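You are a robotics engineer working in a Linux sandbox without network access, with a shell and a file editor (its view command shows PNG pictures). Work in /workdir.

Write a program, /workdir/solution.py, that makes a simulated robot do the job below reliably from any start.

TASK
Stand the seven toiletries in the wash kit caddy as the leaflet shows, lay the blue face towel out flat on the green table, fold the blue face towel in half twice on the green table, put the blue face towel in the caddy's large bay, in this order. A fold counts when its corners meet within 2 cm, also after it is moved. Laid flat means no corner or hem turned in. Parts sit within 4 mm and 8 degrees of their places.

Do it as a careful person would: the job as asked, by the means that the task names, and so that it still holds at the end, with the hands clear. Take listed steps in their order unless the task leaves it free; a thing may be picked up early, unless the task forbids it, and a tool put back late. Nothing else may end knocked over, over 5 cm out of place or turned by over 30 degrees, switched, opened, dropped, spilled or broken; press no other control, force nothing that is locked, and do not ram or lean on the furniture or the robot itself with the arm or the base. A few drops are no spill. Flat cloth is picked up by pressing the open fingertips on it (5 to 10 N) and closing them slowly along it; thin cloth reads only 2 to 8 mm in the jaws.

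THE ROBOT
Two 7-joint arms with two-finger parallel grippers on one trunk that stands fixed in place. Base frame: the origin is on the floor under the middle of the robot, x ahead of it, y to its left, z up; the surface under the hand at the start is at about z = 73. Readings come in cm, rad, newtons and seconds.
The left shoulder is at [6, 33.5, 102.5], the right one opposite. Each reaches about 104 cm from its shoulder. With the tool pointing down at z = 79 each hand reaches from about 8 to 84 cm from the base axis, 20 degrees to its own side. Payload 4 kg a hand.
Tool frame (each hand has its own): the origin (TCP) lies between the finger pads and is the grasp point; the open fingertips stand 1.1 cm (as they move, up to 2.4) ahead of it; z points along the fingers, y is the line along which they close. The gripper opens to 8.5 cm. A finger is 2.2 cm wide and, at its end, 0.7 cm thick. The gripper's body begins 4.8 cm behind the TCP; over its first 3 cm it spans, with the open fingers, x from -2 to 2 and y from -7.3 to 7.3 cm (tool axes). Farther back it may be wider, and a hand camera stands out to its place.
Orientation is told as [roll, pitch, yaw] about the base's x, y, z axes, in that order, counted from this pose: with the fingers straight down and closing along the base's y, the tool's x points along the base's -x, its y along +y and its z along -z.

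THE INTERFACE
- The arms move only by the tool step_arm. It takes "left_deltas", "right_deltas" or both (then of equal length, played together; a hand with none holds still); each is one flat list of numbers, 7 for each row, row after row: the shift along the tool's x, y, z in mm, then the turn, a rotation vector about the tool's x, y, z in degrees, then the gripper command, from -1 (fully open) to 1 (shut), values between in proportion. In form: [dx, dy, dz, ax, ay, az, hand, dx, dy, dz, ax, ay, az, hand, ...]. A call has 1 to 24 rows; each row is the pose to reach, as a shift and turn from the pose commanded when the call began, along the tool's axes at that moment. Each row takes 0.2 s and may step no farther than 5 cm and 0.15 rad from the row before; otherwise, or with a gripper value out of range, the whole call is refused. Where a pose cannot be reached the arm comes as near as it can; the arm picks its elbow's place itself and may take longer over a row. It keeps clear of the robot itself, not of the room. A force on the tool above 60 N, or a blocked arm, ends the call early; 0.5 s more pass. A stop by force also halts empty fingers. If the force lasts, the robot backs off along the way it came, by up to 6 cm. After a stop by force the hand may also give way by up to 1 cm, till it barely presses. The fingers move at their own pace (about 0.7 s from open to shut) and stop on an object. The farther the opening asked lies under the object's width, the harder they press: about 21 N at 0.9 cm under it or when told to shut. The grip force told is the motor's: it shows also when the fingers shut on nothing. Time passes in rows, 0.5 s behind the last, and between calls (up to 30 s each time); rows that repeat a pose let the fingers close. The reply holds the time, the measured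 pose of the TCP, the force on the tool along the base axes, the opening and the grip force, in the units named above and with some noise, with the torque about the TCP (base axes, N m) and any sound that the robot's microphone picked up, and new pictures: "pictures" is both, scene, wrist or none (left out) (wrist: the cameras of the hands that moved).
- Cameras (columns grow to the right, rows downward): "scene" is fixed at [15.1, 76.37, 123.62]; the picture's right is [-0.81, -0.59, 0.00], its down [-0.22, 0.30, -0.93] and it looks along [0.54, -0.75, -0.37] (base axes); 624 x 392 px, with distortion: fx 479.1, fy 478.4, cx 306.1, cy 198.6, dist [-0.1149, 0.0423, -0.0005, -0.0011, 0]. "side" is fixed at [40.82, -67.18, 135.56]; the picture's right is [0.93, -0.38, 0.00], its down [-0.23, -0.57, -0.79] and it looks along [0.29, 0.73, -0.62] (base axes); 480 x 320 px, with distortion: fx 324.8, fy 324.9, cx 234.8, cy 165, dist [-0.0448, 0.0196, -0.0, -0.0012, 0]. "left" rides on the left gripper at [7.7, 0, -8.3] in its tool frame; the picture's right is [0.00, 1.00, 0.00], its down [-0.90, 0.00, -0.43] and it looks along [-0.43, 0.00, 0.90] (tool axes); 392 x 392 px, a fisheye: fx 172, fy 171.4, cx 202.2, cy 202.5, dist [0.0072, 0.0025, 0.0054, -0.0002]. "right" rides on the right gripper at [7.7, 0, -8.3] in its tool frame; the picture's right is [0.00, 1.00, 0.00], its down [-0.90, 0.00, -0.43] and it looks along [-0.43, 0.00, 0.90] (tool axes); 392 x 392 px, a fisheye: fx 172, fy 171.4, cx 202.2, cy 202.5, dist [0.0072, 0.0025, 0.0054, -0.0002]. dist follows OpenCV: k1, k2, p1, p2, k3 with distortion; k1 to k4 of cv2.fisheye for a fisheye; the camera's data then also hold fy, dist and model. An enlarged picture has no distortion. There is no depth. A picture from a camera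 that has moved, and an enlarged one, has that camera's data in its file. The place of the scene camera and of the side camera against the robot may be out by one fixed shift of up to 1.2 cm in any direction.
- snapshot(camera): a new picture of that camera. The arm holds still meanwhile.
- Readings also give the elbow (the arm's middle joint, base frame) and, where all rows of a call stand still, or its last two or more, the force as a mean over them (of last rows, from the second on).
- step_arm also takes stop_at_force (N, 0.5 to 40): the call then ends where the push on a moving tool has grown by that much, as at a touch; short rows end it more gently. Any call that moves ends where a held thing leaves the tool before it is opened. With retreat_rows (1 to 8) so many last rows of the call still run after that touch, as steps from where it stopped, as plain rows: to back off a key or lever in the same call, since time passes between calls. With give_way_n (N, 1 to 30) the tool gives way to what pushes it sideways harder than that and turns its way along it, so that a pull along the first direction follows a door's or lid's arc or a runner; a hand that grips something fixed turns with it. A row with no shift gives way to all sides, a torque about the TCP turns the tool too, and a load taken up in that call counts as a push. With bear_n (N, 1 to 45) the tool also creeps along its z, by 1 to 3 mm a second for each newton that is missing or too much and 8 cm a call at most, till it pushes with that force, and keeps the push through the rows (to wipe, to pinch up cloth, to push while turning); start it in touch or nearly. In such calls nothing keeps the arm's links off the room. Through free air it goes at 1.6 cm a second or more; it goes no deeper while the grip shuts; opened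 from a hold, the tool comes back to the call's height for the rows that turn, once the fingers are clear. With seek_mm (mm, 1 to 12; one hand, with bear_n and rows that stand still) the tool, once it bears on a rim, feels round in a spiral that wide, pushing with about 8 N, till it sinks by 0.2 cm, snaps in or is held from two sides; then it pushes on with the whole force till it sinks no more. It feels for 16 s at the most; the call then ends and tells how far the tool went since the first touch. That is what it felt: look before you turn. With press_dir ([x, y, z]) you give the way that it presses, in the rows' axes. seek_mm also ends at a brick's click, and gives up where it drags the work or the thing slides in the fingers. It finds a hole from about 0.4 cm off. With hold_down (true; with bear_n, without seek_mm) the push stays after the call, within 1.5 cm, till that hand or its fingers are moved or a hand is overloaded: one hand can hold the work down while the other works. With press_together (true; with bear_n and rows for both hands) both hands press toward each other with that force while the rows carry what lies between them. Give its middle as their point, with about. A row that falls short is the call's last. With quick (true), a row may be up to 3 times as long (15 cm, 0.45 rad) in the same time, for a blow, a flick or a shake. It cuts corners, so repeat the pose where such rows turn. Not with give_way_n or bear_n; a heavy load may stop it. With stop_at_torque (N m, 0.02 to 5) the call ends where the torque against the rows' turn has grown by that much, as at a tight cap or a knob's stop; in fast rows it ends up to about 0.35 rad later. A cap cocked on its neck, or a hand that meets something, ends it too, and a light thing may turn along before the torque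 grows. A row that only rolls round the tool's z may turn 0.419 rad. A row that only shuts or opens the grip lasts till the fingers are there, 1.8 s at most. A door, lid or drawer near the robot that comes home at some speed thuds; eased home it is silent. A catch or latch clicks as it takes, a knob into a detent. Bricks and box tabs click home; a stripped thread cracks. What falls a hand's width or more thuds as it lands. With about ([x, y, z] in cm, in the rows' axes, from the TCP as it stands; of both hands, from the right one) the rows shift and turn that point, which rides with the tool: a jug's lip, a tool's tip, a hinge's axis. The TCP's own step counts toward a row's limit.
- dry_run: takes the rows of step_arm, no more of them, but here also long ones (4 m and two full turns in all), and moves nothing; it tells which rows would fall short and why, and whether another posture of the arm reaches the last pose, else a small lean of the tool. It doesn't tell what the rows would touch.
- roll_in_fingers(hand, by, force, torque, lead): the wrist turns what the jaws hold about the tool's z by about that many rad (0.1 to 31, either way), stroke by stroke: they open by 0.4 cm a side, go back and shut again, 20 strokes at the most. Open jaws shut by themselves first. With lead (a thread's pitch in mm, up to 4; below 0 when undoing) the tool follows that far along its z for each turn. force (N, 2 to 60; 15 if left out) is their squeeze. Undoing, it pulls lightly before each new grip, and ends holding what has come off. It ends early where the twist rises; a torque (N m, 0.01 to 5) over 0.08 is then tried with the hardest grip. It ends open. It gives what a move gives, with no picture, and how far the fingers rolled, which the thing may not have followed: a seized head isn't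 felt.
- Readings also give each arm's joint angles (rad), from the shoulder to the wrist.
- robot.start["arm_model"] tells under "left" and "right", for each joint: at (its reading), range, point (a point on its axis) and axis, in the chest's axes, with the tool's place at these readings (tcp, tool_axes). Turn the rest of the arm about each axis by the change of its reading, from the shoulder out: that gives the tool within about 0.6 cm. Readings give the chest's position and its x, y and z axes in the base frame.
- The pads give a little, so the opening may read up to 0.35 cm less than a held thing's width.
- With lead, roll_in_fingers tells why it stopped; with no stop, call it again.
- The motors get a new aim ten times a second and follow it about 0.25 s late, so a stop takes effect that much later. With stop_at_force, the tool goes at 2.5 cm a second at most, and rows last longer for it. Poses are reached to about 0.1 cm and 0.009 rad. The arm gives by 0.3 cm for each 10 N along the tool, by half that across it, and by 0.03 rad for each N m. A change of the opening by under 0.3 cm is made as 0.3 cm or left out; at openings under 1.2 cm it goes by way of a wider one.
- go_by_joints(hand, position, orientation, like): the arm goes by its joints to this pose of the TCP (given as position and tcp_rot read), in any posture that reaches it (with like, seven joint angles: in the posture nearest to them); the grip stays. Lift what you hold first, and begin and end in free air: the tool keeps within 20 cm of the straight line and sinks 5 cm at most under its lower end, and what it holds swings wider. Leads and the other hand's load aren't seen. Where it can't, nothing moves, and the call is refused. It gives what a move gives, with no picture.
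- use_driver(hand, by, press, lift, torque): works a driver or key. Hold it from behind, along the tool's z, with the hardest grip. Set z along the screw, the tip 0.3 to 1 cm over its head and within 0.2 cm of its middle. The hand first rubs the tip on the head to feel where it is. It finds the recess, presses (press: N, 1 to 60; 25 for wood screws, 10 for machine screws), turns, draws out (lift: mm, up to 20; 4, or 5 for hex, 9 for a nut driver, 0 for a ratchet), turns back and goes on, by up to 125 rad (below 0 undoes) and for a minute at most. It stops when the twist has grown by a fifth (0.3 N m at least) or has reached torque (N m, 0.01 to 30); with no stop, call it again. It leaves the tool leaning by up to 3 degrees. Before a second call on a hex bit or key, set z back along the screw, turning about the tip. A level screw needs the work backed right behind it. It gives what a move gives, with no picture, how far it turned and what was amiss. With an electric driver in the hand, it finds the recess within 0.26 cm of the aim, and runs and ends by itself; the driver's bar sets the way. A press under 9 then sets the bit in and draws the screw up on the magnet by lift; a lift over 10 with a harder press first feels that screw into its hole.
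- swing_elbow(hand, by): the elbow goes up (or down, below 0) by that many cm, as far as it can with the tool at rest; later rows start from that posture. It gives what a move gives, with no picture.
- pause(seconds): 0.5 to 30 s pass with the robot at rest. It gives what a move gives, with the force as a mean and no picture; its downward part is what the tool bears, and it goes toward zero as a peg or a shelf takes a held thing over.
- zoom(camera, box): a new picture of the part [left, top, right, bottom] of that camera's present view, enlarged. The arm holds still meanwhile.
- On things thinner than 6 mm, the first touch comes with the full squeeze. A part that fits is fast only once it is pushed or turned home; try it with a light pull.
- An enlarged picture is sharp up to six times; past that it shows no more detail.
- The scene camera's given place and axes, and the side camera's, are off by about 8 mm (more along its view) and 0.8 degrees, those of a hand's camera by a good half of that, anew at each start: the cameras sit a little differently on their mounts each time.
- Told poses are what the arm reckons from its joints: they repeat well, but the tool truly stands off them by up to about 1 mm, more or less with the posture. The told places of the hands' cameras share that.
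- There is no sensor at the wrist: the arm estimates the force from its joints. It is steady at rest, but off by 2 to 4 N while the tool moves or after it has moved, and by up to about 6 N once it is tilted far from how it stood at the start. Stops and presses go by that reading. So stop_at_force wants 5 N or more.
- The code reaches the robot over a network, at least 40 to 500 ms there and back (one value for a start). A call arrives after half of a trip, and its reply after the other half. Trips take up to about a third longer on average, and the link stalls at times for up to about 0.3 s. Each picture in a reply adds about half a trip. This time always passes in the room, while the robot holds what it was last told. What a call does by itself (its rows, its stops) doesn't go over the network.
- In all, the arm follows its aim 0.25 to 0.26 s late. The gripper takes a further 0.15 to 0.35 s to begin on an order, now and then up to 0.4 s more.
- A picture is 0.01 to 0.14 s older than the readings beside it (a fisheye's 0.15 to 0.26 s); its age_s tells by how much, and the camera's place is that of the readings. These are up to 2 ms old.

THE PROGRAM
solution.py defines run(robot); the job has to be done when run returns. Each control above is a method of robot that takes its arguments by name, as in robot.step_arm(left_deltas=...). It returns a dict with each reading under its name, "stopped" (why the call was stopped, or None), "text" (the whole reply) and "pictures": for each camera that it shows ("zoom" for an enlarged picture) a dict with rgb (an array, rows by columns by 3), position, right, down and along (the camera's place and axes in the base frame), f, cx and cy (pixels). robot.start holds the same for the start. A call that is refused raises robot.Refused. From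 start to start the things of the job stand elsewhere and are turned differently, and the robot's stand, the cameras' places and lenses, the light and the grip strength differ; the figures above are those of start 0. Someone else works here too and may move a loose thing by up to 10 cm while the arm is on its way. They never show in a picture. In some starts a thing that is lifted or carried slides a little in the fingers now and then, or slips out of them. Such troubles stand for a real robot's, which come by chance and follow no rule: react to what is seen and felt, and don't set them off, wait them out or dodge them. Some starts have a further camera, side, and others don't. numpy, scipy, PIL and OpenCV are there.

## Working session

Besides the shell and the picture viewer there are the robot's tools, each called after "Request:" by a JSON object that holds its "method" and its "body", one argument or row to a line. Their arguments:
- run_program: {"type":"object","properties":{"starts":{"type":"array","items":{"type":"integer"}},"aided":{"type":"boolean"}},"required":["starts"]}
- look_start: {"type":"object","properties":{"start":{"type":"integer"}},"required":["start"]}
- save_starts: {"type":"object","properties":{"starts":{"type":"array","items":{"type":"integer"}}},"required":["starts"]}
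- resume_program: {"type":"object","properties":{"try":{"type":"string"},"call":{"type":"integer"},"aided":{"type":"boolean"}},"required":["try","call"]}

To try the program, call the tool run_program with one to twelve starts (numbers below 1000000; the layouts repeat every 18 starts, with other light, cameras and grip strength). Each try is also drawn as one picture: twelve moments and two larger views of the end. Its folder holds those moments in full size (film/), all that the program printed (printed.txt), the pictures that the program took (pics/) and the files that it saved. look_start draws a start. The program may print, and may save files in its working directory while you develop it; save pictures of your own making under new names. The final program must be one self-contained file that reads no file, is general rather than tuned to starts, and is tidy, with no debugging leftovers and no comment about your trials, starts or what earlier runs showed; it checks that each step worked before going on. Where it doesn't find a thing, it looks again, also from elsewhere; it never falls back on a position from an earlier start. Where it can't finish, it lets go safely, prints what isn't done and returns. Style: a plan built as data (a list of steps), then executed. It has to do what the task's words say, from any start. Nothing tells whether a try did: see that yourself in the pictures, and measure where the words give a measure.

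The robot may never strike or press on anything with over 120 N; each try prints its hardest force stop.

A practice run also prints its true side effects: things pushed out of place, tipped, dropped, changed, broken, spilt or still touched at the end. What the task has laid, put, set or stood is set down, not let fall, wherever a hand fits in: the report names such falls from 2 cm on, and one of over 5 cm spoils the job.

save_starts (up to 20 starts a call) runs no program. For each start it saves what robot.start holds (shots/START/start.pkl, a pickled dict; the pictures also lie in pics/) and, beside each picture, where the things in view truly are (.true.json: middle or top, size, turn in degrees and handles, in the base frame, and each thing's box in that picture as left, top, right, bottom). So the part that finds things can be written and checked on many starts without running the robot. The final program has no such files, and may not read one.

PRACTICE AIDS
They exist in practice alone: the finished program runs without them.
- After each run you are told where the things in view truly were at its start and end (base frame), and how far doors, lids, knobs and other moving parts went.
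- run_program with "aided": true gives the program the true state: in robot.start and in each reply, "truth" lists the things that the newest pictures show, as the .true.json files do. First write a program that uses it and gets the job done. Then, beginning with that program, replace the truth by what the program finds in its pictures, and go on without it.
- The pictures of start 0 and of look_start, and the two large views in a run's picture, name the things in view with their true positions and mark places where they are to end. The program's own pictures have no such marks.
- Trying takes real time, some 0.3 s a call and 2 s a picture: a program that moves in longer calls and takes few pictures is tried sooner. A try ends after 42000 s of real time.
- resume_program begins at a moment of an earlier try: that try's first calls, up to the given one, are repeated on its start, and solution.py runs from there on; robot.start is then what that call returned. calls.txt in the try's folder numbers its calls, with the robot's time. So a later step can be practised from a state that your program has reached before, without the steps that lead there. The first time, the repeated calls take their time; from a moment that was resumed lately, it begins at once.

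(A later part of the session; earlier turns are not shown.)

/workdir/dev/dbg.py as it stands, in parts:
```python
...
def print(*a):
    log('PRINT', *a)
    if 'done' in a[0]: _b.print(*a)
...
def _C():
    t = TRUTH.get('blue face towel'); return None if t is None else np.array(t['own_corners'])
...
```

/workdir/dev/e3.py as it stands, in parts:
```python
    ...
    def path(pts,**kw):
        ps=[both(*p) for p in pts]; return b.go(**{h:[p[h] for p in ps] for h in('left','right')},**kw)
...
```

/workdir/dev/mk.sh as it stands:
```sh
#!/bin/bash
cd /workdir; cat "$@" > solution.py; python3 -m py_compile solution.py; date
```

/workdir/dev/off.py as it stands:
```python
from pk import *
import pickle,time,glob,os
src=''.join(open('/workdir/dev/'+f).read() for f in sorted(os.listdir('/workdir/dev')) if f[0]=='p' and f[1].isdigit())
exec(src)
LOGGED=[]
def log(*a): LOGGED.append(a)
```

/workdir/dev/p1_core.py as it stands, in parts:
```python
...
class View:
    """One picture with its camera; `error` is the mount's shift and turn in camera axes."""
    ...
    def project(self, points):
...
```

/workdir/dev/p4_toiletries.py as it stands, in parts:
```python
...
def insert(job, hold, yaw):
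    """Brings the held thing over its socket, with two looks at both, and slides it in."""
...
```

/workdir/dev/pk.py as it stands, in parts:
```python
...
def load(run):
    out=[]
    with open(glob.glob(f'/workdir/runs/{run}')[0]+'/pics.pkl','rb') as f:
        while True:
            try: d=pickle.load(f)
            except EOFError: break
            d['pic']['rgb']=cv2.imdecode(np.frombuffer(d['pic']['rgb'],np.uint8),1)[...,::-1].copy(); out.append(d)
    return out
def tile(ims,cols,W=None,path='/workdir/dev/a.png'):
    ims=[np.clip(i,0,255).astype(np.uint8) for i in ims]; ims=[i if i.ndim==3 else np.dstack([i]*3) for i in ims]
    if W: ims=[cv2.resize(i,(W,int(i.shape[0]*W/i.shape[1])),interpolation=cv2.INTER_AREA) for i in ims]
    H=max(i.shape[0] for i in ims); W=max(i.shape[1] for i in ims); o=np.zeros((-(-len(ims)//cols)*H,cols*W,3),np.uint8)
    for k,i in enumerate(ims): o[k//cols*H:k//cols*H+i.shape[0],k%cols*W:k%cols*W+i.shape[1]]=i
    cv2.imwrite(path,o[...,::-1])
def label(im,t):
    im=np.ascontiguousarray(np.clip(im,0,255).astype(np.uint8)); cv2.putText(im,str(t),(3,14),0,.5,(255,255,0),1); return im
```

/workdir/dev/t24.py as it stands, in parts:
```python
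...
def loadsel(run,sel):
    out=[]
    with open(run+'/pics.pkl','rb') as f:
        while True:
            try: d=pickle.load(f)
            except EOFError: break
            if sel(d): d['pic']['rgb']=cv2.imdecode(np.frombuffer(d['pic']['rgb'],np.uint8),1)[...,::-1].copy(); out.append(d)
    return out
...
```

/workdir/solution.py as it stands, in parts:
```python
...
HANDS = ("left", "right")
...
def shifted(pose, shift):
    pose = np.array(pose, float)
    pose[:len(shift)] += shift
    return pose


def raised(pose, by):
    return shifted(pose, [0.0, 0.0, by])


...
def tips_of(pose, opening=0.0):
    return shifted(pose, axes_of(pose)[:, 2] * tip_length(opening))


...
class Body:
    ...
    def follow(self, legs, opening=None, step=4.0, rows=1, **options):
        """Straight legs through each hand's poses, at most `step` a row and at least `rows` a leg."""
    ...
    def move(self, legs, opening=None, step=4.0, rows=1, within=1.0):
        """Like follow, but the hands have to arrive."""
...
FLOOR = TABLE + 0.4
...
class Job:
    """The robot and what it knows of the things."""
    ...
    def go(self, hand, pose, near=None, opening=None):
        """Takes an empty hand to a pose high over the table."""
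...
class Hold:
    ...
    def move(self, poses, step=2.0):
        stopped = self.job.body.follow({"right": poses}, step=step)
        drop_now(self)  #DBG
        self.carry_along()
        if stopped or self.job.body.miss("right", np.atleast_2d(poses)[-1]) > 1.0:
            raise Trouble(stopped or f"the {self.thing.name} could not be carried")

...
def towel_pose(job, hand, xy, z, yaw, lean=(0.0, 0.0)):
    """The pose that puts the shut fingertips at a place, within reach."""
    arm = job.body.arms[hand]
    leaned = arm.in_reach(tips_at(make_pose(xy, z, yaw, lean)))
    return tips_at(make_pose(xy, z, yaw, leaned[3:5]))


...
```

Request:
{"method": "run_program", "body": {
  "starts": [282,283,284,285,286,287,288,289,290,291,292,293],
  "aided": true
}}

```text
start 282: the program ran to its end; ended at 755 s after 472 calls; force stops 0; side effects: none; picture: runs/019_start282/film.png
truly, at the start (base frame, cm): wash kit caddy middle [70.7, -20.6, 74.2], turned -95.0 degrees; shampoo bottle middle [50.1, -27.7, 77.4], turned 172.0 degrees; cologne bottle middle [44.5, -20.1, 77.4], turned 46.0 degrees; mouthwash bottle middle [49.6, -36.7, 76.9], turned -169.0 degrees; lotion bottle middle [73.1, -37.5, 77.0], turned -122.0 degrees; soap box middle [50.0, 2.0, 76.6], turned -40.0 degrees; toothpaste box middle [56.2, -35.9, 78.2], turned -63.0 degrees; talc box middle [50.7, -7.1, 76.8], turned 101.0 degrees; blue face towel middle [68.5, 6.0, 74.8], its own corners [[67.3, 8.1, 73.3], [59.0, 3.1, 74.2], [73.2, -7.2, 73.3], [79.7, 16.7, 73.5]], 43% lying open; green table top [74.7, 27.0, 73.0], turned -90.0 degrees; caddy's large bay top [75.5, -21.1, 73.4], turned -95.0 degrees; price block middle [46.2, 25.0, 75.0], turned -90.0 degrees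; green plug middle [45.2, -47.1, 73.6], turned 0.0 degrees; orange plug middle [49.6, -47.2, 73.5], turned 0.0 degrees; red plug middle [54.2, -47.2, 73.5], turned 0.0 degrees; blue plug middle [58.7, -58.6, 73.6], turned 0.0 degrees
truly, at the end (base frame, cm): wash kit caddy middle [70.7, -20.6, 74.2], turned -95.0 degrees; shampoo bottle middle [64.5, -13.5, 77.8], turned 169.0 degrees; cologne bottle middle [64.0, -18.0, 77.8], turned 42.0 degrees; mouthwash bottle middle [63.6, -22.4, 77.3], turned -120.0 degrees; lotion bottle middle [63.3, -26.8, 77.4], turned -125.0 degrees; soap box middle [59.2, -14.1, 77.0], turned 85.0 degrees; toothpaste box middle [58.6, -20.1, 78.6], turned -95.0 degrees; talc box middle [58.1, -25.5, 77.2], turned 85.0 degrees; blue face towel middle [75.3, -21.1, 74.9], its own corners [[81.1, -28.8, 74.7], [80.9, -29.2, 74.0], [81.2, -28.3, 73.7], [81.1, -28.4, 75.6]], 25% lying open; green table top [74.7, 27.0, 73.0], turned -90.0 degrees; caddy's large bay top [75.5, -21.1, 73.4], turned -95.0 degrees; wash kit leaflet middle [97.3, -16.7, 86.3], turned -91.0 degrees; red plug middle [54.2, -47.2, 73.5], turned 0.0 degrees; orange plug middle [49.6, -47.2, 73.5], turned 0.0 degrees; yellow t-shirt middle [61.9, 48.0, 75.2], its own corners (two of the hem, then the upper outer ends) [[56.9, 45.6, 73.3], [62.3, 48.6, 73.2], [65.1, 41.8, 73.1], [57.5, 59.5, 73.1]], the middle of its top edge [66.4, 51.5, 73.2], 22% lying open; green plug middle [45.2, -47.1, 73.6], turned 0.0 degrees
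all steps are done

start 283: the program ran to its end; ended at 632 s after 410 calls; force stops 0; side effects: none; picture: runs/019_start283/film.png
truly, at the start (base frame, cm): wash kit caddy middle [58.3, -17.0, 74.2], turned -90.0 degrees; shampoo bottle middle [35.5, -17.2, 77.4], turned 69.0 degrees; cologne bottle middle [35.9, -27.2, 77.4], turned -114.0 degrees; mouthwash bottle middle [63.0, -34.3, 76.9], turned 104.0 degrees; lotion bottle middle [56.6, -31.7, 77.0], turned 16.0 degrees; soap box middle [48.7, -1.4, 76.6], turned 179.0 degrees; toothpaste box middle [39.1, 5.0, 78.2], turned 166.0 degrees; talc box middle [40.0, -10.5, 76.8], turned 120.0 degrees; blue face towel middle [56.7, 13.3, 74.9], its own corners [[55.7, 14.7, 73.3], [47.4, 8.4, 74.5], [65.0, 1.4, 73.3], [65.0, 25.3, 73.6]], 41% lying open; green table top [64.7, 32.0, 73.0], turned -90.0 degrees; caddy's large bay top [63.1, -17.0, 73.4], turned -90.0 degrees; red plug middle [44.2, -42.2, 73.5], turned 0.0 degrees; orange plug middle [39.6, -42.2, 73.5], turned 0.0 degrees; price block middle [36.2, 30.0, 75.0], turned -90.0 degrees; green plug middle [35.2, -42.1, 73.6], turned 0.0 degrees; blue plug middle [48.7, -53.5, 73.6], turned 0.0 degrees
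truly, at the end (base frame, cm): wash kit caddy middle [58.3, -17.0, 74.2], turned -90.0 degrees; shampoo bottle middle [51.4, -10.4, 77.8], turned 71.0 degrees; cologne bottle middle [51.4, -14.9, 77.8], turned -112.0 degrees; mouthwash bottle middle [51.4, -19.4, 77.3], turned 83.0 degrees; lotion bottle middle [51.4, -23.8, 77.4], turned 18.0 degrees; soap box middle [46.1, -11.4, 77.0], turned -90.0 degrees; toothpaste box middle [46.1, -17.5, 78.6], turned -90.0 degrees; talc box middle [46.1, -23.0, 77.2], turned 90.0 degrees; blue face towel middle [63.2, -17.2, 74.8], its own corners [[68.9, -25.0, 74.6], [68.9, -25.3, 73.9], [69.4, -24.2, 73.7], [68.1, -24.5, 75.4]], 26% lying open; green table top [64.7, 32.0, 73.0], turned -90.0 degrees; caddy's large bay top [63.1, -17.0, 73.4], turned -90.0 degrees; yellow t-shirt middle [51.9, 53.0, 75.2], its own corners (two of the hem, then the upper outer ends) [[46.8, 50.7, 73.3], [52.3, 53.6, 73.2], [55.1, 46.8, 73.1], [47.5, 64.5, 73.1]], the middle of its top edge [56.4, 56.5, 73.2], 22% lying open; wash kit leaflet middle [85.4, -12.8, 86.3], turned -86.0 degrees; red plug middle [44.2, -42.2, 73.5], turned 0.0 degrees; price block middle [36.2, 30.0, 75.0], turned -90.0 degrees; orange plug middle [39.6, -42.2, 73.5], turned 0.0 degrees
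all steps are done

start 284: the program ran to its end; ended at 817 s after 426 calls; force stops 0; side effects: none; picture: runs/019_start284/film.png
truly, at the start (base frame, cm): wash kit caddy middle [62.3, -31.4, 74.2], turned -84.0 degrees; shampoo bottle middle [63.0, -46.4, 77.4], turned -129.0 degrees; cologne bottle middle [37.8, -42.1, 77.4], turned -38.0 degrees; mouthwash bottle middle [54.7, -46.5, 76.9], turned -90.0 degrees; lotion bottle middle [47.2, -48.5, 77.0], turned -78.0 degrees; soap box middle [43.2, -40.9, 76.6], turned -88.0 degrees; toothpaste box middle [42.2, -26.6, 78.2], turned -71.0 degrees; talc box middle [43.3, -14.2, 76.8], turned -74.0 degrees; blue face towel middle [61.1, 1.4, 74.8], its own corners [[60.8, 4.1, 73.3], [50.3, -5.6, 75.0], [62.6, -10.8, 73.3], [71.9, 11.3, 73.3]], 42% lying open; green table top [69.7, 17.0, 73.0], turned -90.0 degrees; caddy's large bay top [67.1, -30.9, 73.4], turned -84.0 degrees; price block middle [41.2, 15.0, 75.0], turned -90.0 degrees; red plug middle [49.2, -57.2, 73.5], turned 0.0 degrees; orange plug middle [44.6, -57.2, 73.5], turned 0.0 degrees; green plug middle [40.2, -57.1, 73.6], turned 0.0 degrees; yellow t-shirt middle [56.9, 38.0, 75.2], its own corners (two of the hem, then the upper outer ends) [[51.9, 35.6, 73.3], [57.3, 38.6, 73.2], [60.1, 31.8, 73.1], [52.5, 49.5, 73.1]], the middle of its top edge [61.4, 41.5, 73.2], 22% lying open
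truly, at the end (base frame, cm): wash kit caddy middle [62.3, -31.4, 74.2], turned -84.0 degrees; shampoo bottle middle [54.8, -25.6, 77.8], turned -159.0 degrees; cologne bottle middle [55.2, -30.0, 77.8], turned 29.0 degrees; mouthwash bottle middle [55.7, -34.6, 77.3], turned -59.0 degrees; lotion bottle middle [56.2, -39.0, 77.4], turned -77.0 degrees; soap box middle [49.6, -27.1, 77.0], turned 96.0 degrees; toothpaste box middle [50.4, -33.2, 78.6], turned -84.0 degrees; talc box middle [50.9, -38.7, 77.2], turned -84.0 degrees; blue face towel middle [67.3, -31.3, 74.8], its own corners [[74.1, -38.3, 74.7], [73.9, -38.6, 74.0], [74.2, -37.8, 73.7], [73.5, -38.0, 75.6]], 25% lying open; green table top [69.7, 17.0, 73.0], turned -90.0 degrees; caddy's large bay top [67.1, -30.9, 73.4], turned -84.0 degrees; wash kit leaflet middle [91.0, -29.1, 86.3], turned -91.0 degrees; red plug middle [49.2, -57.2, 73.5], turned 0.0 degrees; orange plug middle [44.6, -57.2, 73.5], turned 0.0 degrees; red dish middle [42.9, 72.0, 73.7], turned -90.0 degrees; yellow t-shirt middle [56.9, 38.0, 75.2], its own corners (two of the hem, then the upper outer ends) [[51.9, 35.6, 73.3], [57.3, 38.6, 73.2], [60.1, 31.8, 73.1], [52.5, 49.5, 73.1]], the middle of its top edge [61.4, 41.5, 73.2], 22% lying open
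all steps are done

start 285: the program ran to its end; ended at 809 s after 495 calls; force stops 0; side effects: none; picture: runs/019_start285/film.png
truly, at the start (base frame, cm): wash kit caddy middle [63.6, -19.8, 74.2], turned -90.0 degrees; shampoo bottle middle [44.2, -37.2, 77.4], turned 152.0 degrees; cologne bottle middle [53.1, -33.8, 77.4], turned -17.0 degrees; mouthwash bottle middle [58.9, -34.1, 76.9], turned -23.0 degrees; lotion bottle middle [69.9, -34.0, 77.0], turned -171.0 degrees; soap box middle [44.1, -8.4, 76.6], turned -68.0 degrees; toothpaste box middle [43.3, 5.6, 78.2], turned 28.0 degrees; talc box middle [43.9, -0.5, 76.8], turned 169.0 degrees; blue face towel middle [60.7, 12.1, 74.8], its own corners [[59.9, 13.9, 73.3], [51.7, 7.4, 75.4], [69.7, 1.1, 73.3], [66.8, 26.3, 73.6]], 44% lying open; green table top [69.7, 27.0, 73.0], turned -90.0 degrees; caddy's large bay top [68.4, -19.8, 73.4], turned -90.0 degrees; price block middle [41.2, 25.0, 75.0], turned -90.0 degrees; orange plug middle [44.6, -47.2, 73.5], turned 0.0 degrees; red plug middle [49.2, -47.2, 73.5], turned 0.0 degrees; green plug middle [40.2, -47.1, 73.6], turned 0.0 degrees; blue plug middle [53.7, -58.6, 73.6], turned 0.0 degrees
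truly, at the end (base frame, cm): wash kit caddy middle [63.6, -19.8, 74.2], turned -90.0 degrees; shampoo bottle middle [56.7, -13.2, 77.8], turned 170.0 degrees; cologne bottle middle [56.7, -17.7, 77.8], turned -73.0 degrees; mouthwash bottle middle [56.8, -22.1, 77.3], turned -20.0 degrees; lotion bottle middle [56.8, -26.6, 77.4], turned 79.0 degrees; soap box middle [51.5, -14.3, 77.0], turned -90.0 degrees; toothpaste box middle [51.6, -20.4, 78.6], turned 90.0 degrees; talc box middle [51.6, -25.9, 77.2], turned 90.0 degrees; blue face towel middle [68.8, -20.6, 74.8], its own corners [[75.1, -28.1, 74.7], [75.3, -27.9, 74.2], [75.2, -27.4, 73.7], [75.2, -26.8, 75.9]], 25% lying open; green table top [69.7, 27.0, 73.0], turned -90.0 degrees; caddy's large bay top [68.4, -19.8, 73.4], turned -90.0 degrees; wash kit leaflet middle [91.1, -13.1, 86.3], turned -90.0 degrees; yellow t-shirt middle [56.9, 48.0, 75.2], its own corners (two of the hem, then the upper outer ends) [[51.9, 45.6, 73.3], [57.3, 48.6, 73.2], [60.1, 41.8, 73.1], [52.5, 59.5, 73.1]], the middle of its top edge [61.4, 51.5, 73.2], 22% lying open; red plug middle [49.2, -47.2, 73.5], turned 0.0 degrees; orange plug middle [44.6, -47.2, 73.5], turned 0.0 degrees; price block middle [41.2, 25.0, 75.0], turned -90.0 degrees
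all steps are done

start 286: the program ran to its end; ended at 806 s after 409 calls; force stops 0; side effects: none; picture: runs/019_start286/film.png
truly, at the start (base frame, cm): wash kit caddy middle [63.7, -26.0, 74.2], turned -89.0 degrees; shampoo bottle middle [42.2, -27.5, 77.4], turned 37.0 degrees; cologne bottle middle [48.6, -40.3, 77.4], turned 114.0 degrees; mouthwash bottle middle [59.6, -40.8, 76.9], turned -61.0 degrees; lotion bottle middle [70.3, -40.2, 77.0], turned 5.0 degrees; soap box middle [42.3, -16.4, 76.6], turned 85.0 degrees; toothpaste box middle [40.8, -33.6, 78.2], turned 6.0 degrees; talc box middle [46.6, 1.3, 76.8], turned 51.0 degrees; blue face towel middle [62.4, 3.3, 74.8], its own corners [[61.7, 6.0, 73.3], [52.0, -4.1, 75.0], [64.9, -8.6, 73.3], [72.3, 14.2, 73.3]], 42% lying open; green table top [69.7, 22.0, 73.0], turned -90.0 degrees; caddy's large bay top [68.5, -25.9, 73.4], turned -89.0 degrees; price block middle [41.2, 20.0, 75.0], turned -90.0 degrees; red plug middle [49.2, -52.2, 73.5], turned 0.0 degrees; orange plug middle [44.6, -52.2, 73.5], turned 0.0 degrees; green plug middle [40.2, -52.1, 73.6], turned 0.0 degrees; blue plug middle [53.7, -63.5, 73.6], turned 0.0 degrees
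truly, at the end (base frame, cm): wash kit caddy middle [63.7, -26.0, 74.2], turned -89.0 degrees; shampoo bottle middle [56.8, -19.5, 77.8], turned 17.0 degrees; cologne bottle middle [56.8, -24.0, 77.8], turned 116.0 degrees; mouthwash bottle middle [56.9, -28.4, 77.3], turned -57.0 degrees; lotion bottle middle [56.9, -32.9, 77.4], turned 8.0 degrees; soap box middle [51.5, -20.6, 77.0], turned 91.0 degrees; toothpaste box middle [51.6, -26.8, 78.6], turned 91.0 degrees; talc box middle [51.7, -32.2, 77.2], turned 91.0 degrees; blue face towel middle [68.3, -26.2, 74.8], its own corners [[74.1, -33.7, 75.0], [74.1, -34.3, 74.2], [74.3, -33.9, 73.7], [74.8, -32.6, 75.8]], 26% lying open; green table top [69.7, 22.0, 73.0], turned -90.0 degrees; caddy's large bay top [68.5, -25.9, 73.4], turned -89.0 degrees; wash kit leaflet middle [91.5, -22.6, 86.3], turned -86.0 degrees; red plug middle [49.2, -52.2, 73.5], turned 0.0 degrees; yellow t-shirt middle [56.9, 43.0, 75.2], its own corners (two of the hem, then the upper outer ends) [[51.8, 40.7, 73.3], [57.3, 43.6, 73.2], [60.1, 36.8, 73.1], [52.5, 54.5, 73.1]], the middle of its top edge [61.4, 46.5, 73.2], 22% lying open; orange plug middle [44.6, -52.2, 73.5], turned 0.0 degrees; green plug middle [40.2, -52.1, 73.6], turned 0.0 degrees
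all steps are done

start 287: the program ran to its end; ended at 665 s after 417 calls; force stops 0; side effects: none; picture: runs/019_start287/film.png
truly, at the start (base frame, cm): wash kit caddy middle [63.8, -21.6, 74.2], turned -90.0 degrees; shampoo bottle middle [56.5, -36.6, 77.4], turned 20.0 degrees; cologne bottle middle [67.0, -38.2, 77.4], turned -80.0 degrees; mouthwash bottle middle [49.2, -36.7, 76.9], turned 108.0 degrees; lotion bottle middle [40.0, -28.8, 77.0], turned 52.0 degrees; soap box middle [43.5, -19.6, 76.6], turned -162.0 degrees; toothpaste box middle [38.7, -12.3, 78.2], turned -129.0 degrees; talc box middle [42.3, -36.1, 76.8], turned 139.0 degrees; blue face towel middle [57.6, 12.8, 74.8], its own corners [[56.6, 14.1, 73.3], [48.4, 7.2, 75.2], [66.1, 1.6, 73.3], [64.0, 26.6, 73.4]], 42% lying open; green table top [69.7, 27.0, 73.0], turned -90.0 degrees; caddy's large bay top [68.6, -21.5, 73.4], turned -90.0 degrees; price block middle [41.2, 25.0, 75.0], turned -90.0 degrees; orange plug middle [44.6, -47.2, 73.5], turned 0.0 degrees; red plug middle [49.2, -47.2, 73.5], turned 0.0 degrees; green plug middle [40.2, -47.1, 73.6], turned 0.0 degrees; blue plug middle [53.7, -58.6, 73.6], turned 0.0 degrees
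truly, at the end (base frame, cm): wash kit caddy middle [63.8, -21.5, 74.2], turned -90.0 degrees; shampoo bottle middle [56.9, -15.1, 77.8], turned -29.0 degrees; cologne bottle middle [56.9, -19.5, 77.8], turned -78.0 degrees; mouthwash bottle middle [56.9, -24.1, 77.3], turned 66.0 degrees; lotion bottle middle [57.0, -28.4, 77.4], turned 69.0 degrees; soap box middle [51.7, -16.0, 77.0], turned -90.0 degrees; toothpaste box middle [51.7, -22.3, 78.6], turned -90.0 degrees; talc box middle [51.7, -27.7, 77.2], turned -90.0 degrees; blue face towel middle [69.0, -21.4, 74.7], its own corners [[75.5, -28.7, 74.6], [75.8, -28.2, 74.1], [75.6, -27.7, 73.7], [75.6, -27.5, 75.6]], 26% lying open; green table top [69.7, 27.0, 73.0], turned -90.0 degrees; caddy's large bay top [68.6, -21.5, 73.4], turned -90.0 degrees; wash kit leaflet middle [91.5, -18.1, 86.3], turned -94.0 degrees; red plug middle [49.2, -47.2, 73.5], turned 0.0 degrees; yellow t-shirt middle [56.9, 48.0, 75.2], its own corners (two of the hem, then the upper outer ends) [[51.9, 45.6, 73.3], [57.3, 48.6, 73.2], [60.1, 41.8, 73.1], [52.5, 59.5, 73.1]], the middle of its top edge [61.4, 51.5, 73.2], 22% lying open; orange plug middle [44.6, -47.2, 73.5], turned 0.0 degrees; green plug middle [40.2, -47.1, 73.6], turned 0.0 degrees
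all steps are done

start 288: the program ran to its end; ended at 654 s after 422 calls; force stops 0; side effects: none; picture: runs/019_start288/film.png
truly, at the start (base frame, cm): wash kit caddy middle [68.3, -17.0, 74.2], turned -90.0 degrees; shampoo bottle middle [42.0, -16.0, 77.4], turned -10.0 degrees; cologne bottle middle [73.1, -32.0, 77.4], turned 170.0 degrees; mouthwash bottle middle [41.9, -29.4, 76.9], turned -152.0 degrees; lotion bottle middle [61.0, -31.9, 77.0], turned 88.0 degrees; soap box middle [48.8, -13.9, 76.6], turned -121.0 degrees; toothpaste box middle [50.9, -31.6, 78.2], turned -32.0 degrees; talc box middle [51.5, 11.9, 76.8], turned 148.0 degrees; blue face towel middle [67.7, 12.7, 74.7], its own corners [[66.6, 15.3, 73.3], [58.6, 10.3, 76.1], [74.8, 0.6, 73.3], [75.7, 25.5, 73.6]], 44% lying open; green table top [74.7, 32.0, 73.0], turned -90.0 degrees; caddy's large bay top [73.1, -17.0, 73.4], turned -90.0 degrees; price block middle [46.2, 30.0, 75.0], turned -90.0 degrees; green plug middle [45.2, -42.1, 73.6], turned 0.0 degrees; orange plug middle [49.6, -42.2, 73.5], turned 0.0 degrees; red plug middle [54.2, -42.2, 73.5], turned 0.0 degrees; green lead middle [45.2, -55.4, 73.3]
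truly, at the end (base frame, cm): wash kit caddy middle [68.3, -17.0, 74.2], turned -90.0 degrees; shampoo bottle middle [61.4, -10.3, 77.8], turned 14.0 degrees; cologne bottle middle [61.4, -14.9, 77.8], turned 172.0 degrees; mouthwash bottle middle [61.4, -19.3, 77.3], turned -180.0 degrees; lotion bottle middle [61.5, -23.9, 77.4], turned 90.0 degrees; soap box middle [56.1, -11.4, 77.0], turned -90.0 degrees; toothpaste box middle [56.1, -17.6, 78.6], turned -90.0 degrees; talc box middle [56.1, -22.9, 77.2], turned -90.0 degrees; blue face towel middle [72.7, -17.4, 74.7], its own corners [[79.9, -24.0, 74.7], [79.9, -24.0, 74.1], [79.8, -23.3, 73.7], [79.5, -23.0, 76.1]], 25% lying open; green table top [74.7, 32.0, 73.0], turned -90.0 degrees; caddy's large bay top [73.1, -17.0, 73.4], turned -90.0 degrees; wash kit leaflet middle [94.3, -13.4, 86.3], turned -92.0 degrees; red plug middle [54.2, -42.2, 73.5], turned 0.0 degrees; orange plug middle [49.6, -42.2, 73.5], turned 0.0 degrees; price block middle [46.2, 30.0, 75.0], turned -90.0 degrees; green plug middle [45.2, -42.1, 73.6], turned 0.0 degrees
all steps are done

start 289: the program ran to its end; ended at 646 s after 410 calls; force stops 0; side effects: none; picture: runs/019_start289/film.png
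truly, at the start (base frame, cm): wash kit caddy middle [58.5, -25.0, 74.2], turned -88.0 degrees; shampoo bottle middle [43.1, -8.9, 77.4], turned 22.0 degrees; cologne bottle middle [40.9, -37.6, 77.4], turned -180.0 degrees; mouthwash bottle middle [32.7, -29.9, 76.9], turned 74.0 degrees; lotion bottle middle [62.6, -39.0, 77.0], turned -101.0 degrees; soap box middle [36.2, -21.7, 76.6], turned 105.0 degrees; toothpaste box middle [39.1, -33.3, 78.2], turned 0.0 degrees; talc box middle [36.3, -10.1, 76.8], turned 173.0 degrees; blue face towel middle [56.9, 11.9, 74.8], its own corners [[56.1, 13.5, 73.3], [47.5, 7.4, 75.3], [64.4, 0.3, 73.3], [64.8, 24.4, 73.5]], 41% lying open; green table top [64.7, 27.0, 73.0], turned -90.0 degrees; caddy's large bay top [63.3, -24.8, 73.4], turned -88.0 degrees; red plug middle [44.2, -47.2, 73.5], turned 0.0 degrees; orange plug middle [39.6, -47.2, 73.5], turned 0.0 degrees; price block middle [36.2, 25.0, 75.0], turned -90.0 degrees; green plug middle [35.2, -47.1, 73.6], turned 0.0 degrees; blue plug middle [48.7, -58.6, 73.6], turned 0.0 degrees
truly, at the end (base frame, cm): wash kit caddy middle [58.5, -25.0, 74.2], turned -88.0 degrees; shampoo bottle middle [51.5, -18.6, 77.8], turned 71.0 degrees; cologne bottle middle [51.5, -23.0, 77.8], turned 177.0 degrees; mouthwash bottle middle [51.7, -27.6, 77.3], turned 56.0 degrees; lotion bottle middle [51.9, -32.1, 77.4], turned -105.0 degrees; soap box middle [46.2, -19.8, 77.0], turned 92.0 degrees; toothpaste box middle [46.4, -26.0, 78.6], turned 92.0 degrees; talc box middle [46.7, -31.3, 77.2], turned -88.0 degrees; blue face towel middle [63.6, -24.9, 74.8], its own corners [[69.9, -32.7, 74.7], [69.6, -32.6, 74.1], [69.6, -32.0, 73.7], [69.7, -31.3, 75.8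]], 26% lying open; green table top [64.7, 27.0, 73.0], turned -90.0 degrees; caddy's large bay top [63.3, -24.8, 73.4], turned -88.0 degrees; wash kit leaflet middle [84.6, -19.5, 86.3], turned -90.0 degrees; red plug middle [44.2, -47.2, 73.5], turned 0.0 degrees; yellow t-shirt middle [51.9, 48.0, 75.2], its own corners (two of the hem, then the upper outer ends) [[46.9, 45.7, 73.3], [52.3, 48.6, 73.2], [55.1, 41.8, 73.1], [47.5, 59.5, 73.1]], the middle of its top edge [56.4, 51.5, 73.2], 22% lying open; orange plug middle [39.6, -47.2, 73.5], turned 0.0 degrees; green plug middle [35.2, -47.1, 73.6], turned 0.0 degrees
all steps are done

start 290: the program ran to its end; ended at 677 s after 415 calls; force stops 0; side effects: none; picture: runs/019_start290/film.png
truly, at the start (base frame, cm): wash kit caddy middle [57.4, -16.0, 74.2], turned -89.0 degrees; shampoo bottle middle [40.8, -1.1, 77.4], turned 1.0 degrees; cologne bottle middle [39.0, -16.7, 77.4], turned 36.0 degrees; mouthwash bottle middle [64.3, -30.3, 76.9], turned -156.0 degrees; lotion bottle middle [37.6, -29.9, 77.0], turned -138.0 degrees; soap box middle [37.1, -9.7, 76.6], turned -42.0 degrees; toothpaste box middle [41.5, 5.9, 78.2], turned -48.0 degrees; talc box middle [37.5, -23.3, 76.8], turned 70.0 degrees; blue face towel middle [53.6, 15.2, 74.7], its own corners [[52.5, 16.9, 73.3], [43.3, 11.5, 75.1], [60.1, 2.4, 73.3], [63.2, 27.4, 73.5]], 44% lying open; green table top [64.7, 32.0, 73.0], turned -90.0 degrees; caddy's large bay top [62.2, -15.9, 73.4], turned -89.0 degrees; red plug middle [44.2, -42.2, 73.5], turned 0.0 degrees; orange plug middle [39.6, -42.2, 73.5], turned 0.0 degrees; price block middle [36.2, 30.0, 75.0], turned -90.0 degrees; green plug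 middle [35.2, -42.1, 73.6], turned 0.0 degrees; wash kit leaflet middle [84.8, -13.8, 86.3], turned -89.0 degrees
truly, at the end (base frame, cm): wash kit caddy middle [57.4, -16.0, 74.2], turned -89.0 degrees; shampoo bottle middle [50.3, -9.5, 77.8], turned 4.0 degrees; cologne bottle middle [50.5, -14.0, 77.8], turned 24.0 degrees; mouthwash bottle middle [50.5, -18.6, 77.3], turned -153.0 degrees; lotion bottle middle [50.7, -22.9, 77.4], turned -135.0 degrees; soap box middle [45.2, -10.6, 77.0], turned 91.0 degrees; toothpaste box middle [45.3, -16.7, 78.6], turned -89.0 degrees; talc box middle [45.4, -22.3, 77.2], turned 91.0 degrees; blue face towel middle [62.4, -16.6, 74.8], its own corners [[68.6, -23.8, 74.8], [68.8, -24.1, 74.1], [68.7, -23.5, 73.7], [68.4, -23.2, 75.8]], 26% lying open; green table top [64.7, 32.0, 73.0], turned -90.0 degrees; caddy's large bay top [62.2, -15.9, 73.4], turned -89.0 degrees; wash kit leaflet middle [84.8, -13.8, 86.3], turned -89.0 degrees; yellow t-shirt middle [51.9, 53.0, 75.2], its own corners (two of the hem, then the upper outer ends) [[46.8, 50.7, 73.3], [52.3, 53.6, 73.2], [55.1, 46.8, 73.1], [47.5, 64.5, 73.1]], the middle of its top edge [56.4, 56.5, 73.2], 22% lying open; red plug middle [44.2, -42.2, 73.5], turned 0.0 degrees; price block middle [36.2, 30.0, 75.0], turned -90.0 degrees; orange plug middle [39.6, -42.2, 73.5], turned 0.0 degrees
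all steps are done

start 291: the program ran to its end; ended at 924 s after 510 calls; force stops 0; side effects: none; picture: runs/019_start291/film.png
truly, at the start (base frame, cm): wash kit caddy middle [58.4, -29.1, 74.2], turned -93.0 degrees; shampoo bottle middle [68.4, -43.4, 77.4], turned -44.0 degrees; cologne bottle middle [44.8, -13.1, 77.4], turned 26.0 degrees; mouthwash bottle middle [38.1, -22.8, 76.9], turned -10.0 degrees; lotion bottle middle [32.4, -44.2, 77.0], turned -16.0 degrees; soap box middle [33.1, -13.0, 76.6], turned 93.0 degrees; toothpaste box middle [34.6, -36.3, 78.2], turned -118.0 degrees; talc box middle [40.7, 2.2, 76.8], turned -25.0 degrees; blue face towel middle [59.9, 7.0, 74.7], its own corners [[59.0, 8.7, 73.3], [49.3, 3.5, 74.7], [66.5, -6.6, 73.3], [70.2, 18.6, 73.5]], 46% lying open; green table top [64.7, 22.0, 73.0], turned -90.0 degrees; caddy's large bay top [63.2, -29.4, 73.4], turned -93.0 degrees; price block middle [36.2, 20.0, 75.0], turned -90.0 degrees; red plug middle [44.2, -52.2, 73.5], turned 0.0 degrees; orange plug middle [39.6, -52.2, 73.5], turned 0.0 degrees; green plug middle [35.2, -52.1, 73.6], turned 0.0 degrees; blue plug middle [48.7, -63.6, 73.6], turned 0.0 degrees
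truly, at the end (base frame, cm): wash kit caddy middle [58.5, -29.1, 74.2], turned -93.0 degrees; shampoo bottle middle [51.9, -22.1, 77.8], turned -48.0 degrees; cologne bottle middle [51.7, -26.6, 77.8], turned 25.0 degrees; mouthwash bottle middle [51.5, -31.1, 77.3], turned -12.0 degrees; lotion bottle middle [51.1, -35.4, 77.4], turned -18.0 degrees; soap box middle [46.7, -22.7, 77.0], turned 86.0 degrees; toothpaste box middle [46.2, -29.0, 78.6], turned -93.0 degrees; talc box middle [46.0, -34.4, 77.2], turned 87.0 degrees; blue face towel middle [63.1, -29.3, 74.8], its own corners [[68.5, -37.7, 74.6], [68.4, -37.6, 74.1], [68.8, -36.9, 73.7], [68.2, -36.3, 75.8]], 26% lying open; green table top [64.7, 22.0, 73.0], turned -90.0 degrees; caddy's large bay top [63.2, -29.4, 73.4], turned -93.0 degrees; red plug middle [44.2, -52.2, 73.5], turned 0.0 degrees; yellow t-shirt middle [51.9, 43.0, 75.2], its own corners (two of the hem, then the upper outer ends) [[46.9, 40.7, 73.3], [52.3, 43.6, 73.2], [55.1, 36.8, 73.1], [47.5, 54.5, 73.1]], the middle of its top edge [56.4, 46.5, 73.2], 22% lying open; orange plug middle [39.6, -52.2, 73.5], turned 0.0 degrees; wash kit leaflet middle [86.8, -20.3, 86.3], turned -94.0 degrees; green plug middle [35.2, -52.1, 73.6], turned 0.0 degrees
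all steps are done

start 292: the program ran to its end; ended at 729 s after 415 calls; force stops 0; side effects: none; picture: runs/019_start292/film.png
truly, at the start (base frame, cm): wash kit caddy middle [63.5, -25.8, 74.2], turned -93.0 degrees; shampoo bottle middle [44.3, -26.0, 77.4], turned 79.0 degrees; cologne bottle middle [38.0, -29.1, 77.4], turned -10.0 degrees; mouthwash bottle middle [73.7, -42.8, 76.9], turned 171.0 degrees; lotion bottle middle [50.5, -39.9, 77.0], turned -23.0 degrees; soap box middle [41.3, -14.3, 76.6], turned -92.0 degrees; toothpaste box middle [41.9, -38.8, 78.2], turned -3.0 degrees; talc box middle [46.0, 1.6, 76.8], turned -122.0 degrees; blue face towel middle [59.4, 6.3, 74.7], its own corners [[58.2, 8.5, 73.3], [49.3, 1.6, 76.8], [62.3, -6.4, 73.3], [70.0, 17.4, 73.5]], 43% lying open; green table top [69.7, 22.0, 73.0], turned -90.0 degrees; caddy's large bay top [68.2, -26.1, 73.4], turned -93.0 degrees; red plug middle [49.2, -52.2, 73.5], turned 0.0 degrees; price block middle [41.2, 20.0, 75.0], turned -90.0 degrees; orange plug middle [44.6, -52.2, 73.5], turned 0.0 degrees; green plug middle [40.2, -52.1, 73.6], turned 0.0 degrees; blue plug middle [53.7, -63.5, 73.6], turned 0.0 degrees
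truly, at the end (base frame, cm): wash kit caddy middle [63.5, -25.8, 74.2], turned -93.0 degrees; shampoo bottle middle [56.9, -18.7, 77.8], turned 100.0 degrees; cologne bottle middle [56.7, -23.4, 77.8], turned -12.0 degrees; mouthwash bottle middle [56.5, -27.8, 77.3], turned 170.0 degrees; lotion bottle middle [56.2, -32.2, 77.4], turned -54.0 degrees; soap box middle [51.7, -19.6, 77.0], turned -93.0 degrees; toothpaste box middle [51.4, -25.7, 78.6], turned 87.0 degrees; talc box middle [51.0, -31.1, 77.2], turned -93.0 degrees; blue face towel middle [68.4, -26.6, 74.7], its own corners [[74.5, -34.1, 74.8], [74.4, -34.5, 74.1], [74.6, -33.9, 73.7], [74.1, -33.2, 75.6]], 25% lying open; green table top [69.7, 22.0, 73.0], turned -90.0 degrees; caddy's large bay top [68.3, -26.1, 73.4], turned -93.0 degrees; wash kit leaflet middle [91.6, -19.9, 86.3], turned -90.0 degrees; red plug middle [49.2, -52.2, 73.5], turned 0.0 degrees; yellow t-shirt middle [56.9, 43.0, 75.2], its own corners (two of the hem, then the upper outer ends) [[51.8, 40.7, 73.3], [57.3, 43.6, 73.2], [60.1, 36.8, 73.1], [52.5, 54.5, 73.1]], the middle of its top edge [61.4, 46.5, 73.2], 22% lying open; orange plug middle [44.6, -52.2, 73.5], turned 0.0 degrees; green plug middle [40.2, -52.1, 73.6], turned 0.0 degrees
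all steps are done

start 293: the program ran to its end; ended at 714 s after 425 calls; force stops 0; side effects: none; picture: runs/019_start293/film.png
truly, at the start (base frame, cm): wash kit caddy middle [58.3, -27.0, 74.2], turned -90.0 degrees; shampoo bottle middle [36.6, -33.6, 77.4], turned -1.0 degrees; cologne bottle middle [44.3, -41.9, 77.4], turned 39.0 degrees; mouthwash bottle middle [67.0, -42.8, 76.9], turned 49.0 degrees; lotion bottle middle [37.2, -41.5, 77.0], turned -69.0 degrees; soap box middle [35.0, -5.3, 76.6], turned 148.0 degrees; toothpaste box middle [36.0, -16.1, 78.2], turned -170.0 degrees; talc box middle [50.7, -42.9, 76.8], turned 161.0 degrees; blue face towel middle [52.0, 4.5, 74.8], its own corners [[51.5, 6.2, 73.3], [43.2, 0.3, 75.7], [60.4, -6.6, 73.3], [57.8, 18.4, 73.5]], 43% lying open; green table top [64.7, 22.0, 73.0], turned -90.0 degrees; caddy's large bay top [63.1, -27.0, 73.4], turned -90.0 degrees; price block middle [36.2, 20.0, 75.0], turned -90.0 degrees; red plug middle [44.2, -52.2, 73.5], turned 0.0 degrees; orange plug middle [39.6, -52.2, 73.5], turned 0.0 degrees; green plug middle [35.2, -52.1, 73.6], turned 0.0 degrees; blue plug middle [48.7, -63.6, 73.6], turned 0.0 degrees
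truly, at the end (base frame, cm): wash kit caddy middle [58.3, -27.0, 74.2], turned -90.0 degrees; shampoo bottle middle [51.5, -20.4, 77.8], turned 9.0 degrees; cologne bottle middle [51.5, -24.9, 77.8], turned -4.0 degrees; mouthwash bottle middle [51.4, -29.4, 77.3], turned 51.0 degrees; lotion bottle middle [51.4, -33.8, 77.4], turned -67.0 degrees; soap box middle [46.2, -21.4, 77.0], turned -90.0 degrees; toothpaste box middle [46.1, -27.7, 78.6], turned -90.0 degrees; talc box middle [46.2, -33.1, 77.2], turned -90.0 degrees; blue face towel middle [63.3, -27.2, 74.8], its own corners [[69.6, -34.4, 74.9], [69.3, -35.1, 74.2], [69.4, -34.6, 73.7], [69.5, -33.4, 75.6]], 25% lying open; green table top [64.7, 22.0, 73.0], turned -90.0 degrees; caddy's large bay top [63.1, -27.0, 73.4], turned -90.0 degrees; wash kit leaflet middle [84.8, -23.7, 86.3], turned -89.0 degrees; yellow t-shirt middle [51.9, 43.0, 75.2], its own corners (two of the hem, then the upper outer ends) [[46.9, 40.7, 73.3], [52.3, 43.6, 73.2], [55.1, 36.8, 73.1], [47.5, 54.5, 73.1]], the middle of its top edge [56.4, 46.5, 73.2], 22% lying open; red plug middle [44.2, -52.2, 73.5], turned 0.0 degrees; orange plug middle [39.6, -52.2, 73.5], turned 0.0 degrees; green plug middle [35.2, -52.1, 73.6], turned 0.0 degrees
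all steps are done
```

```bash
cd /workdir; python3 dev/tc.py 019 | grep -v chg | cut -c1-100; grep -h PRINT runs/019_*/log.txt | sort | uniq -c
```

```text
== 282 F2   0.3, 0.5,-0.9 |  0.1,-0.2,-0.4 | -0.1,-0.4, 0.2 | -0.4, 0.1, 0.9 max 1.0
       BAY  0.1, 0.4,-0.8 | -0.2,-0.5,-0.5 |  0.0,-0.1, 0.2 |  0.0, 0.3, 1.1 max 0.9 [1.28]  
== 283 F2   0.4, 0.6,-0.9 |  0.3,-0.2,-0.3 |  0.2,-0.3, 0.3 | -0.9,-0.0, 0.9 max 1.4
       BAY  0.6, 0.6,-0.7 |  0.1,-0.6,-0.5 |  0.1,-0.2, 0.2 | -0.7, 0.3, 1.0 max 1.3 [1.31]  
== 284 F2   0.3, 0.8,-1.0 |  0.2, 0.2,-0.4 |  0.0,-0.7, 0.3 | -0.6,-0.2, 1.0 max 1.5
       BAY  0.3, 0.4,-0.8 | -0.0,-0.4,-0.5 |  0.2,-0.1, 0.2 | -0.4, 0.2, 1.1 max 0.9 [1.37]  
== 285 F2   0.2, 0.8,-1.1 |  0.2,-0.2,-0.5 | -0.1,-0.8, 0.4 | -0.2, 0.2, 1.2 max 1.5
       BAY  0.0, 0.1,-0.9 |  0.1,-0.3,-0.4 | -0.1,-0.5, 0.1 |  0.0, 0.8, 1.3 max 1.3 [1.37]  
== 286 F2   0.1, 0.5,-1.1 |  0.2, 0.0,-0.4 | -0.4,-0.7, 0.3 |  0.0, 0.2, 1.2 max 1.3
       BAY -0.0,-0.3,-1.0 | -0.2,-0.7,-0.5 | -0.2,-0.1, 0.3 |  0.5, 1.0, 1.1 max 1.8 [1.4]  
== 287 F2   0.2, 0.7,-0.8 |  0.3, 0.1,-0.3 | -0.1,-0.8, 0.2 | -0.4, 0.0, 1.0 max 1.5
       BAY -0.0, 0.3,-0.8 |  0.2,-0.2,-0.4 | -0.1,-0.7, 0.1 | -0.0, 0.5, 1.1 max 1.2 [1.47]  
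== 288 F2   0.4, 0.5,-1.0 |  0.2,-0.1,-0.4 |  0.1,-0.7, 0.2 | -0.7, 0.4, 1.3 max 1.4
       BAY  0.0, 0.3,-0.9 |  0.1,-0.4,-0.5 |  0.1,-0.4, 0.1 | -0.3, 0.6, 1.4 max 1.1 [1.27]  
== 289 F2  -0.0, 0.5,-0.9 |  0.1, 0.1,-0.3 |  0.2,-0.9, 0.3 | -0.3, 0.2, 1.0 max 1.4
       BAY -0.1, 0.1,-0.9 | -0.1,-0.5,-0.5 |  0.2,-0.6, 0.1 |  0.0, 0.8, 1.2 max 1.4 [1.28]  
== 290 F2   0.2, 0.4,-1.0 |  0.2, 0.1,-0.5 |  0.1,-0.4, 0.3 | -0.5,-0.1, 1.2 max 0.9
       BAY  0.1, 0.1,-0.9 |  0.2,-0.5,-0.5 | -0.0,-0.2, 0.2 | -0.2, 0.4, 1.2 max 1.0 [1.37]  
== 291 F2   0.6, 0.9,-0.9 |  0.2, 0.1,-0.4 |  0.0,-1.0, 0.3 | -0.8, 0.1, 1.1 max 2.0
       BAY  0.3, 0.2,-0.9 | -0.1,-0.5,-0.5 |  0.0,-0.6, 0.0 | -0.3, 0.8, 1.2 max 1.4 [1.39]  
== 292 F2   0.4, 0.7,-0.9 |  0.3, 0.1,-0.3 |  0.0,-0.7, 0.3 | -0.7, 0.0, 1.0 max 1.5
       BAY  0.2, 0.0,-0.8 |  0.0,-0.6,-0.4 |  0.1,-0.2, 0.3 | -0.3, 0.7, 1.0 max 1.3 [1.23]  
== 293 F2   0.0, 0.1,-0.9 |  0.2,-0.2,-0.4 |  0.1,-0.3, 0.3 | -0.4, 0.3, 1.0 max 0.8
       BAY -0.1,-0.2,-0.9 | -0.2,-0.7,-0.4 |  0.2,-0.0, 0.3 |  0.1, 1.0, 1.0 max 1.7 [1.33]  
     12 PRINT all steps are done
     12 PRINT lay the towel out flat: the check failed
      1 PRINT stand the lotion bottle in the caddy: the lotion bottle slipped out of the fingers
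      2 PRINT stand the shampoo bottle in the caddy: the shampoo bottle slipped out of the fingers
      2 PRINT stand the toothpaste box in the caddy: the toothpaste box has moved
```

```bash
cd /workdir && python3 - <<'EOF'
import sys; sys.path.insert(0,'dev')
from t24 import *
ims=[]
for s in (285,288,283,286):
    D=loadsel(f'/workdir/runs/019_start{s}',lambda d:d['kind']=='zoom' and 'lies_in' in d['by'])
    d=D[-1]; v=View(d['pic'],d['err']['right']); c=np.array(d['truth']['blue face towel']['own_corners']); p=v.project(c[3]).astype(int)
    im=d['pic']['rgb']; ims.append(label(im,s))
tile(ims,4)
EOF
ls runs/019_start285/film | tail -4
```

```text
08_573s.png
09_742s.png
10_792s.png
11_809s.png
```

View /workdir/dev/a.png

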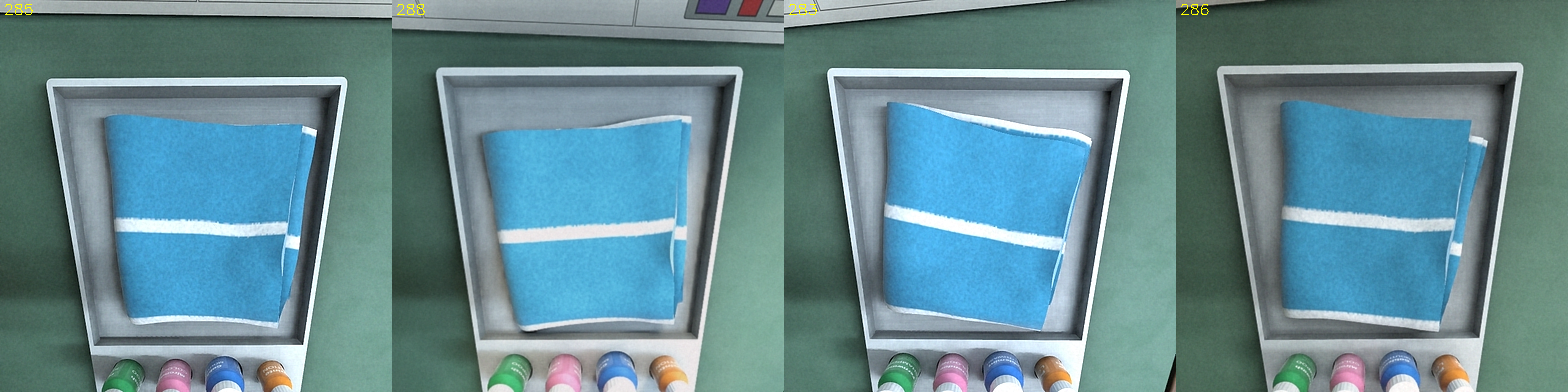

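```bash
cd /workdir && tail -3 runs/019_start286/calls.txt | cut -c1-150; python3 - <<'EOF'
import pickle,numpy as np
s=pickle.load(open('shots/16/start.pkl','rb'))
m={h:{k:np.asarray(v).tolist() for k,v in s['arm_model'][h].items()} for h in ('left','right')}
open('dev/e12.py','w').write('''
_MODEL=%r
def run(robot):
    st=dict(robot.pause(seconds=0.5)); st.update({k:v for k,v in robot.start.items() if k.startswith('chest')})
    st.setdefault('chest position',[0,0,102.47]); st.setdefault('chest axes',np.eye(3)); st['arm_model']=_MODEL
    st['pictures']={h:robot.snapshot(camera=h)['pictures'][h] for h in HANDS}; robot.start=st
    job=Job(robot); body=job.body; arm=job.right
    def see(tag):
        robot.snapshot(camera='right'); robot.snapshot(camera='scene'); c=_C()[[2,1,0,3]]
        _b.print(tag,(c-c[0]).ravel()[3:],'3d',round(np.linalg.norm(c[3]-c[0]),2),'top',TRUTH['blue face towel']['top_z'])
        return c
    c=see('start')
    def press(xy,to=None,n=6,opening=0.0):
        p=towel_pose(job,'right',xy,FLOOR+3.6,-np.pi)
        job.go('right',raised(p,9),-np.pi,opening); body.move({'right':p},step=2)
        body.follow({'right':raised(p,-2.0)},step=.3,stop_at_force=n); z=arm.pose[2]
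        if to is not None: body.follow({'right':shifted(arm.pose,[*(to-xy),0])},step=.6,bear_n=n-2)
        else: body.follow({'right':arm.pose},rows=5,bear_n=n)
        z2=tips_of(arm.pose)[2]
        body.move({'right':raised(arm.pose,9)},step=1); return round(z2-FLOOR,2)
    k=c[3,:2]
    see(('corner',press(k+[-1.2,1.2])))
    see(('middle',press(k+[-6,6])))
    see(('spine',press(k+[-2,12]),press(k+[-7,12]),press(k+[-12,12])))
    see(('nearfold',press(k+[-12,6]),press(k+[-12,2])))
    see(('stroke',press(k+[-2.5,9],k+[-1.2,0.8],6)))
'''%m)
EOF
dev/mk.sh dev/p[1-6]_*.py dev/e12.py dev/dbg.py
```

```text
407 803.7 s step_arm
408 805.1 s pause
409 805.6 s zoom
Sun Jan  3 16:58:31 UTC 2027
```

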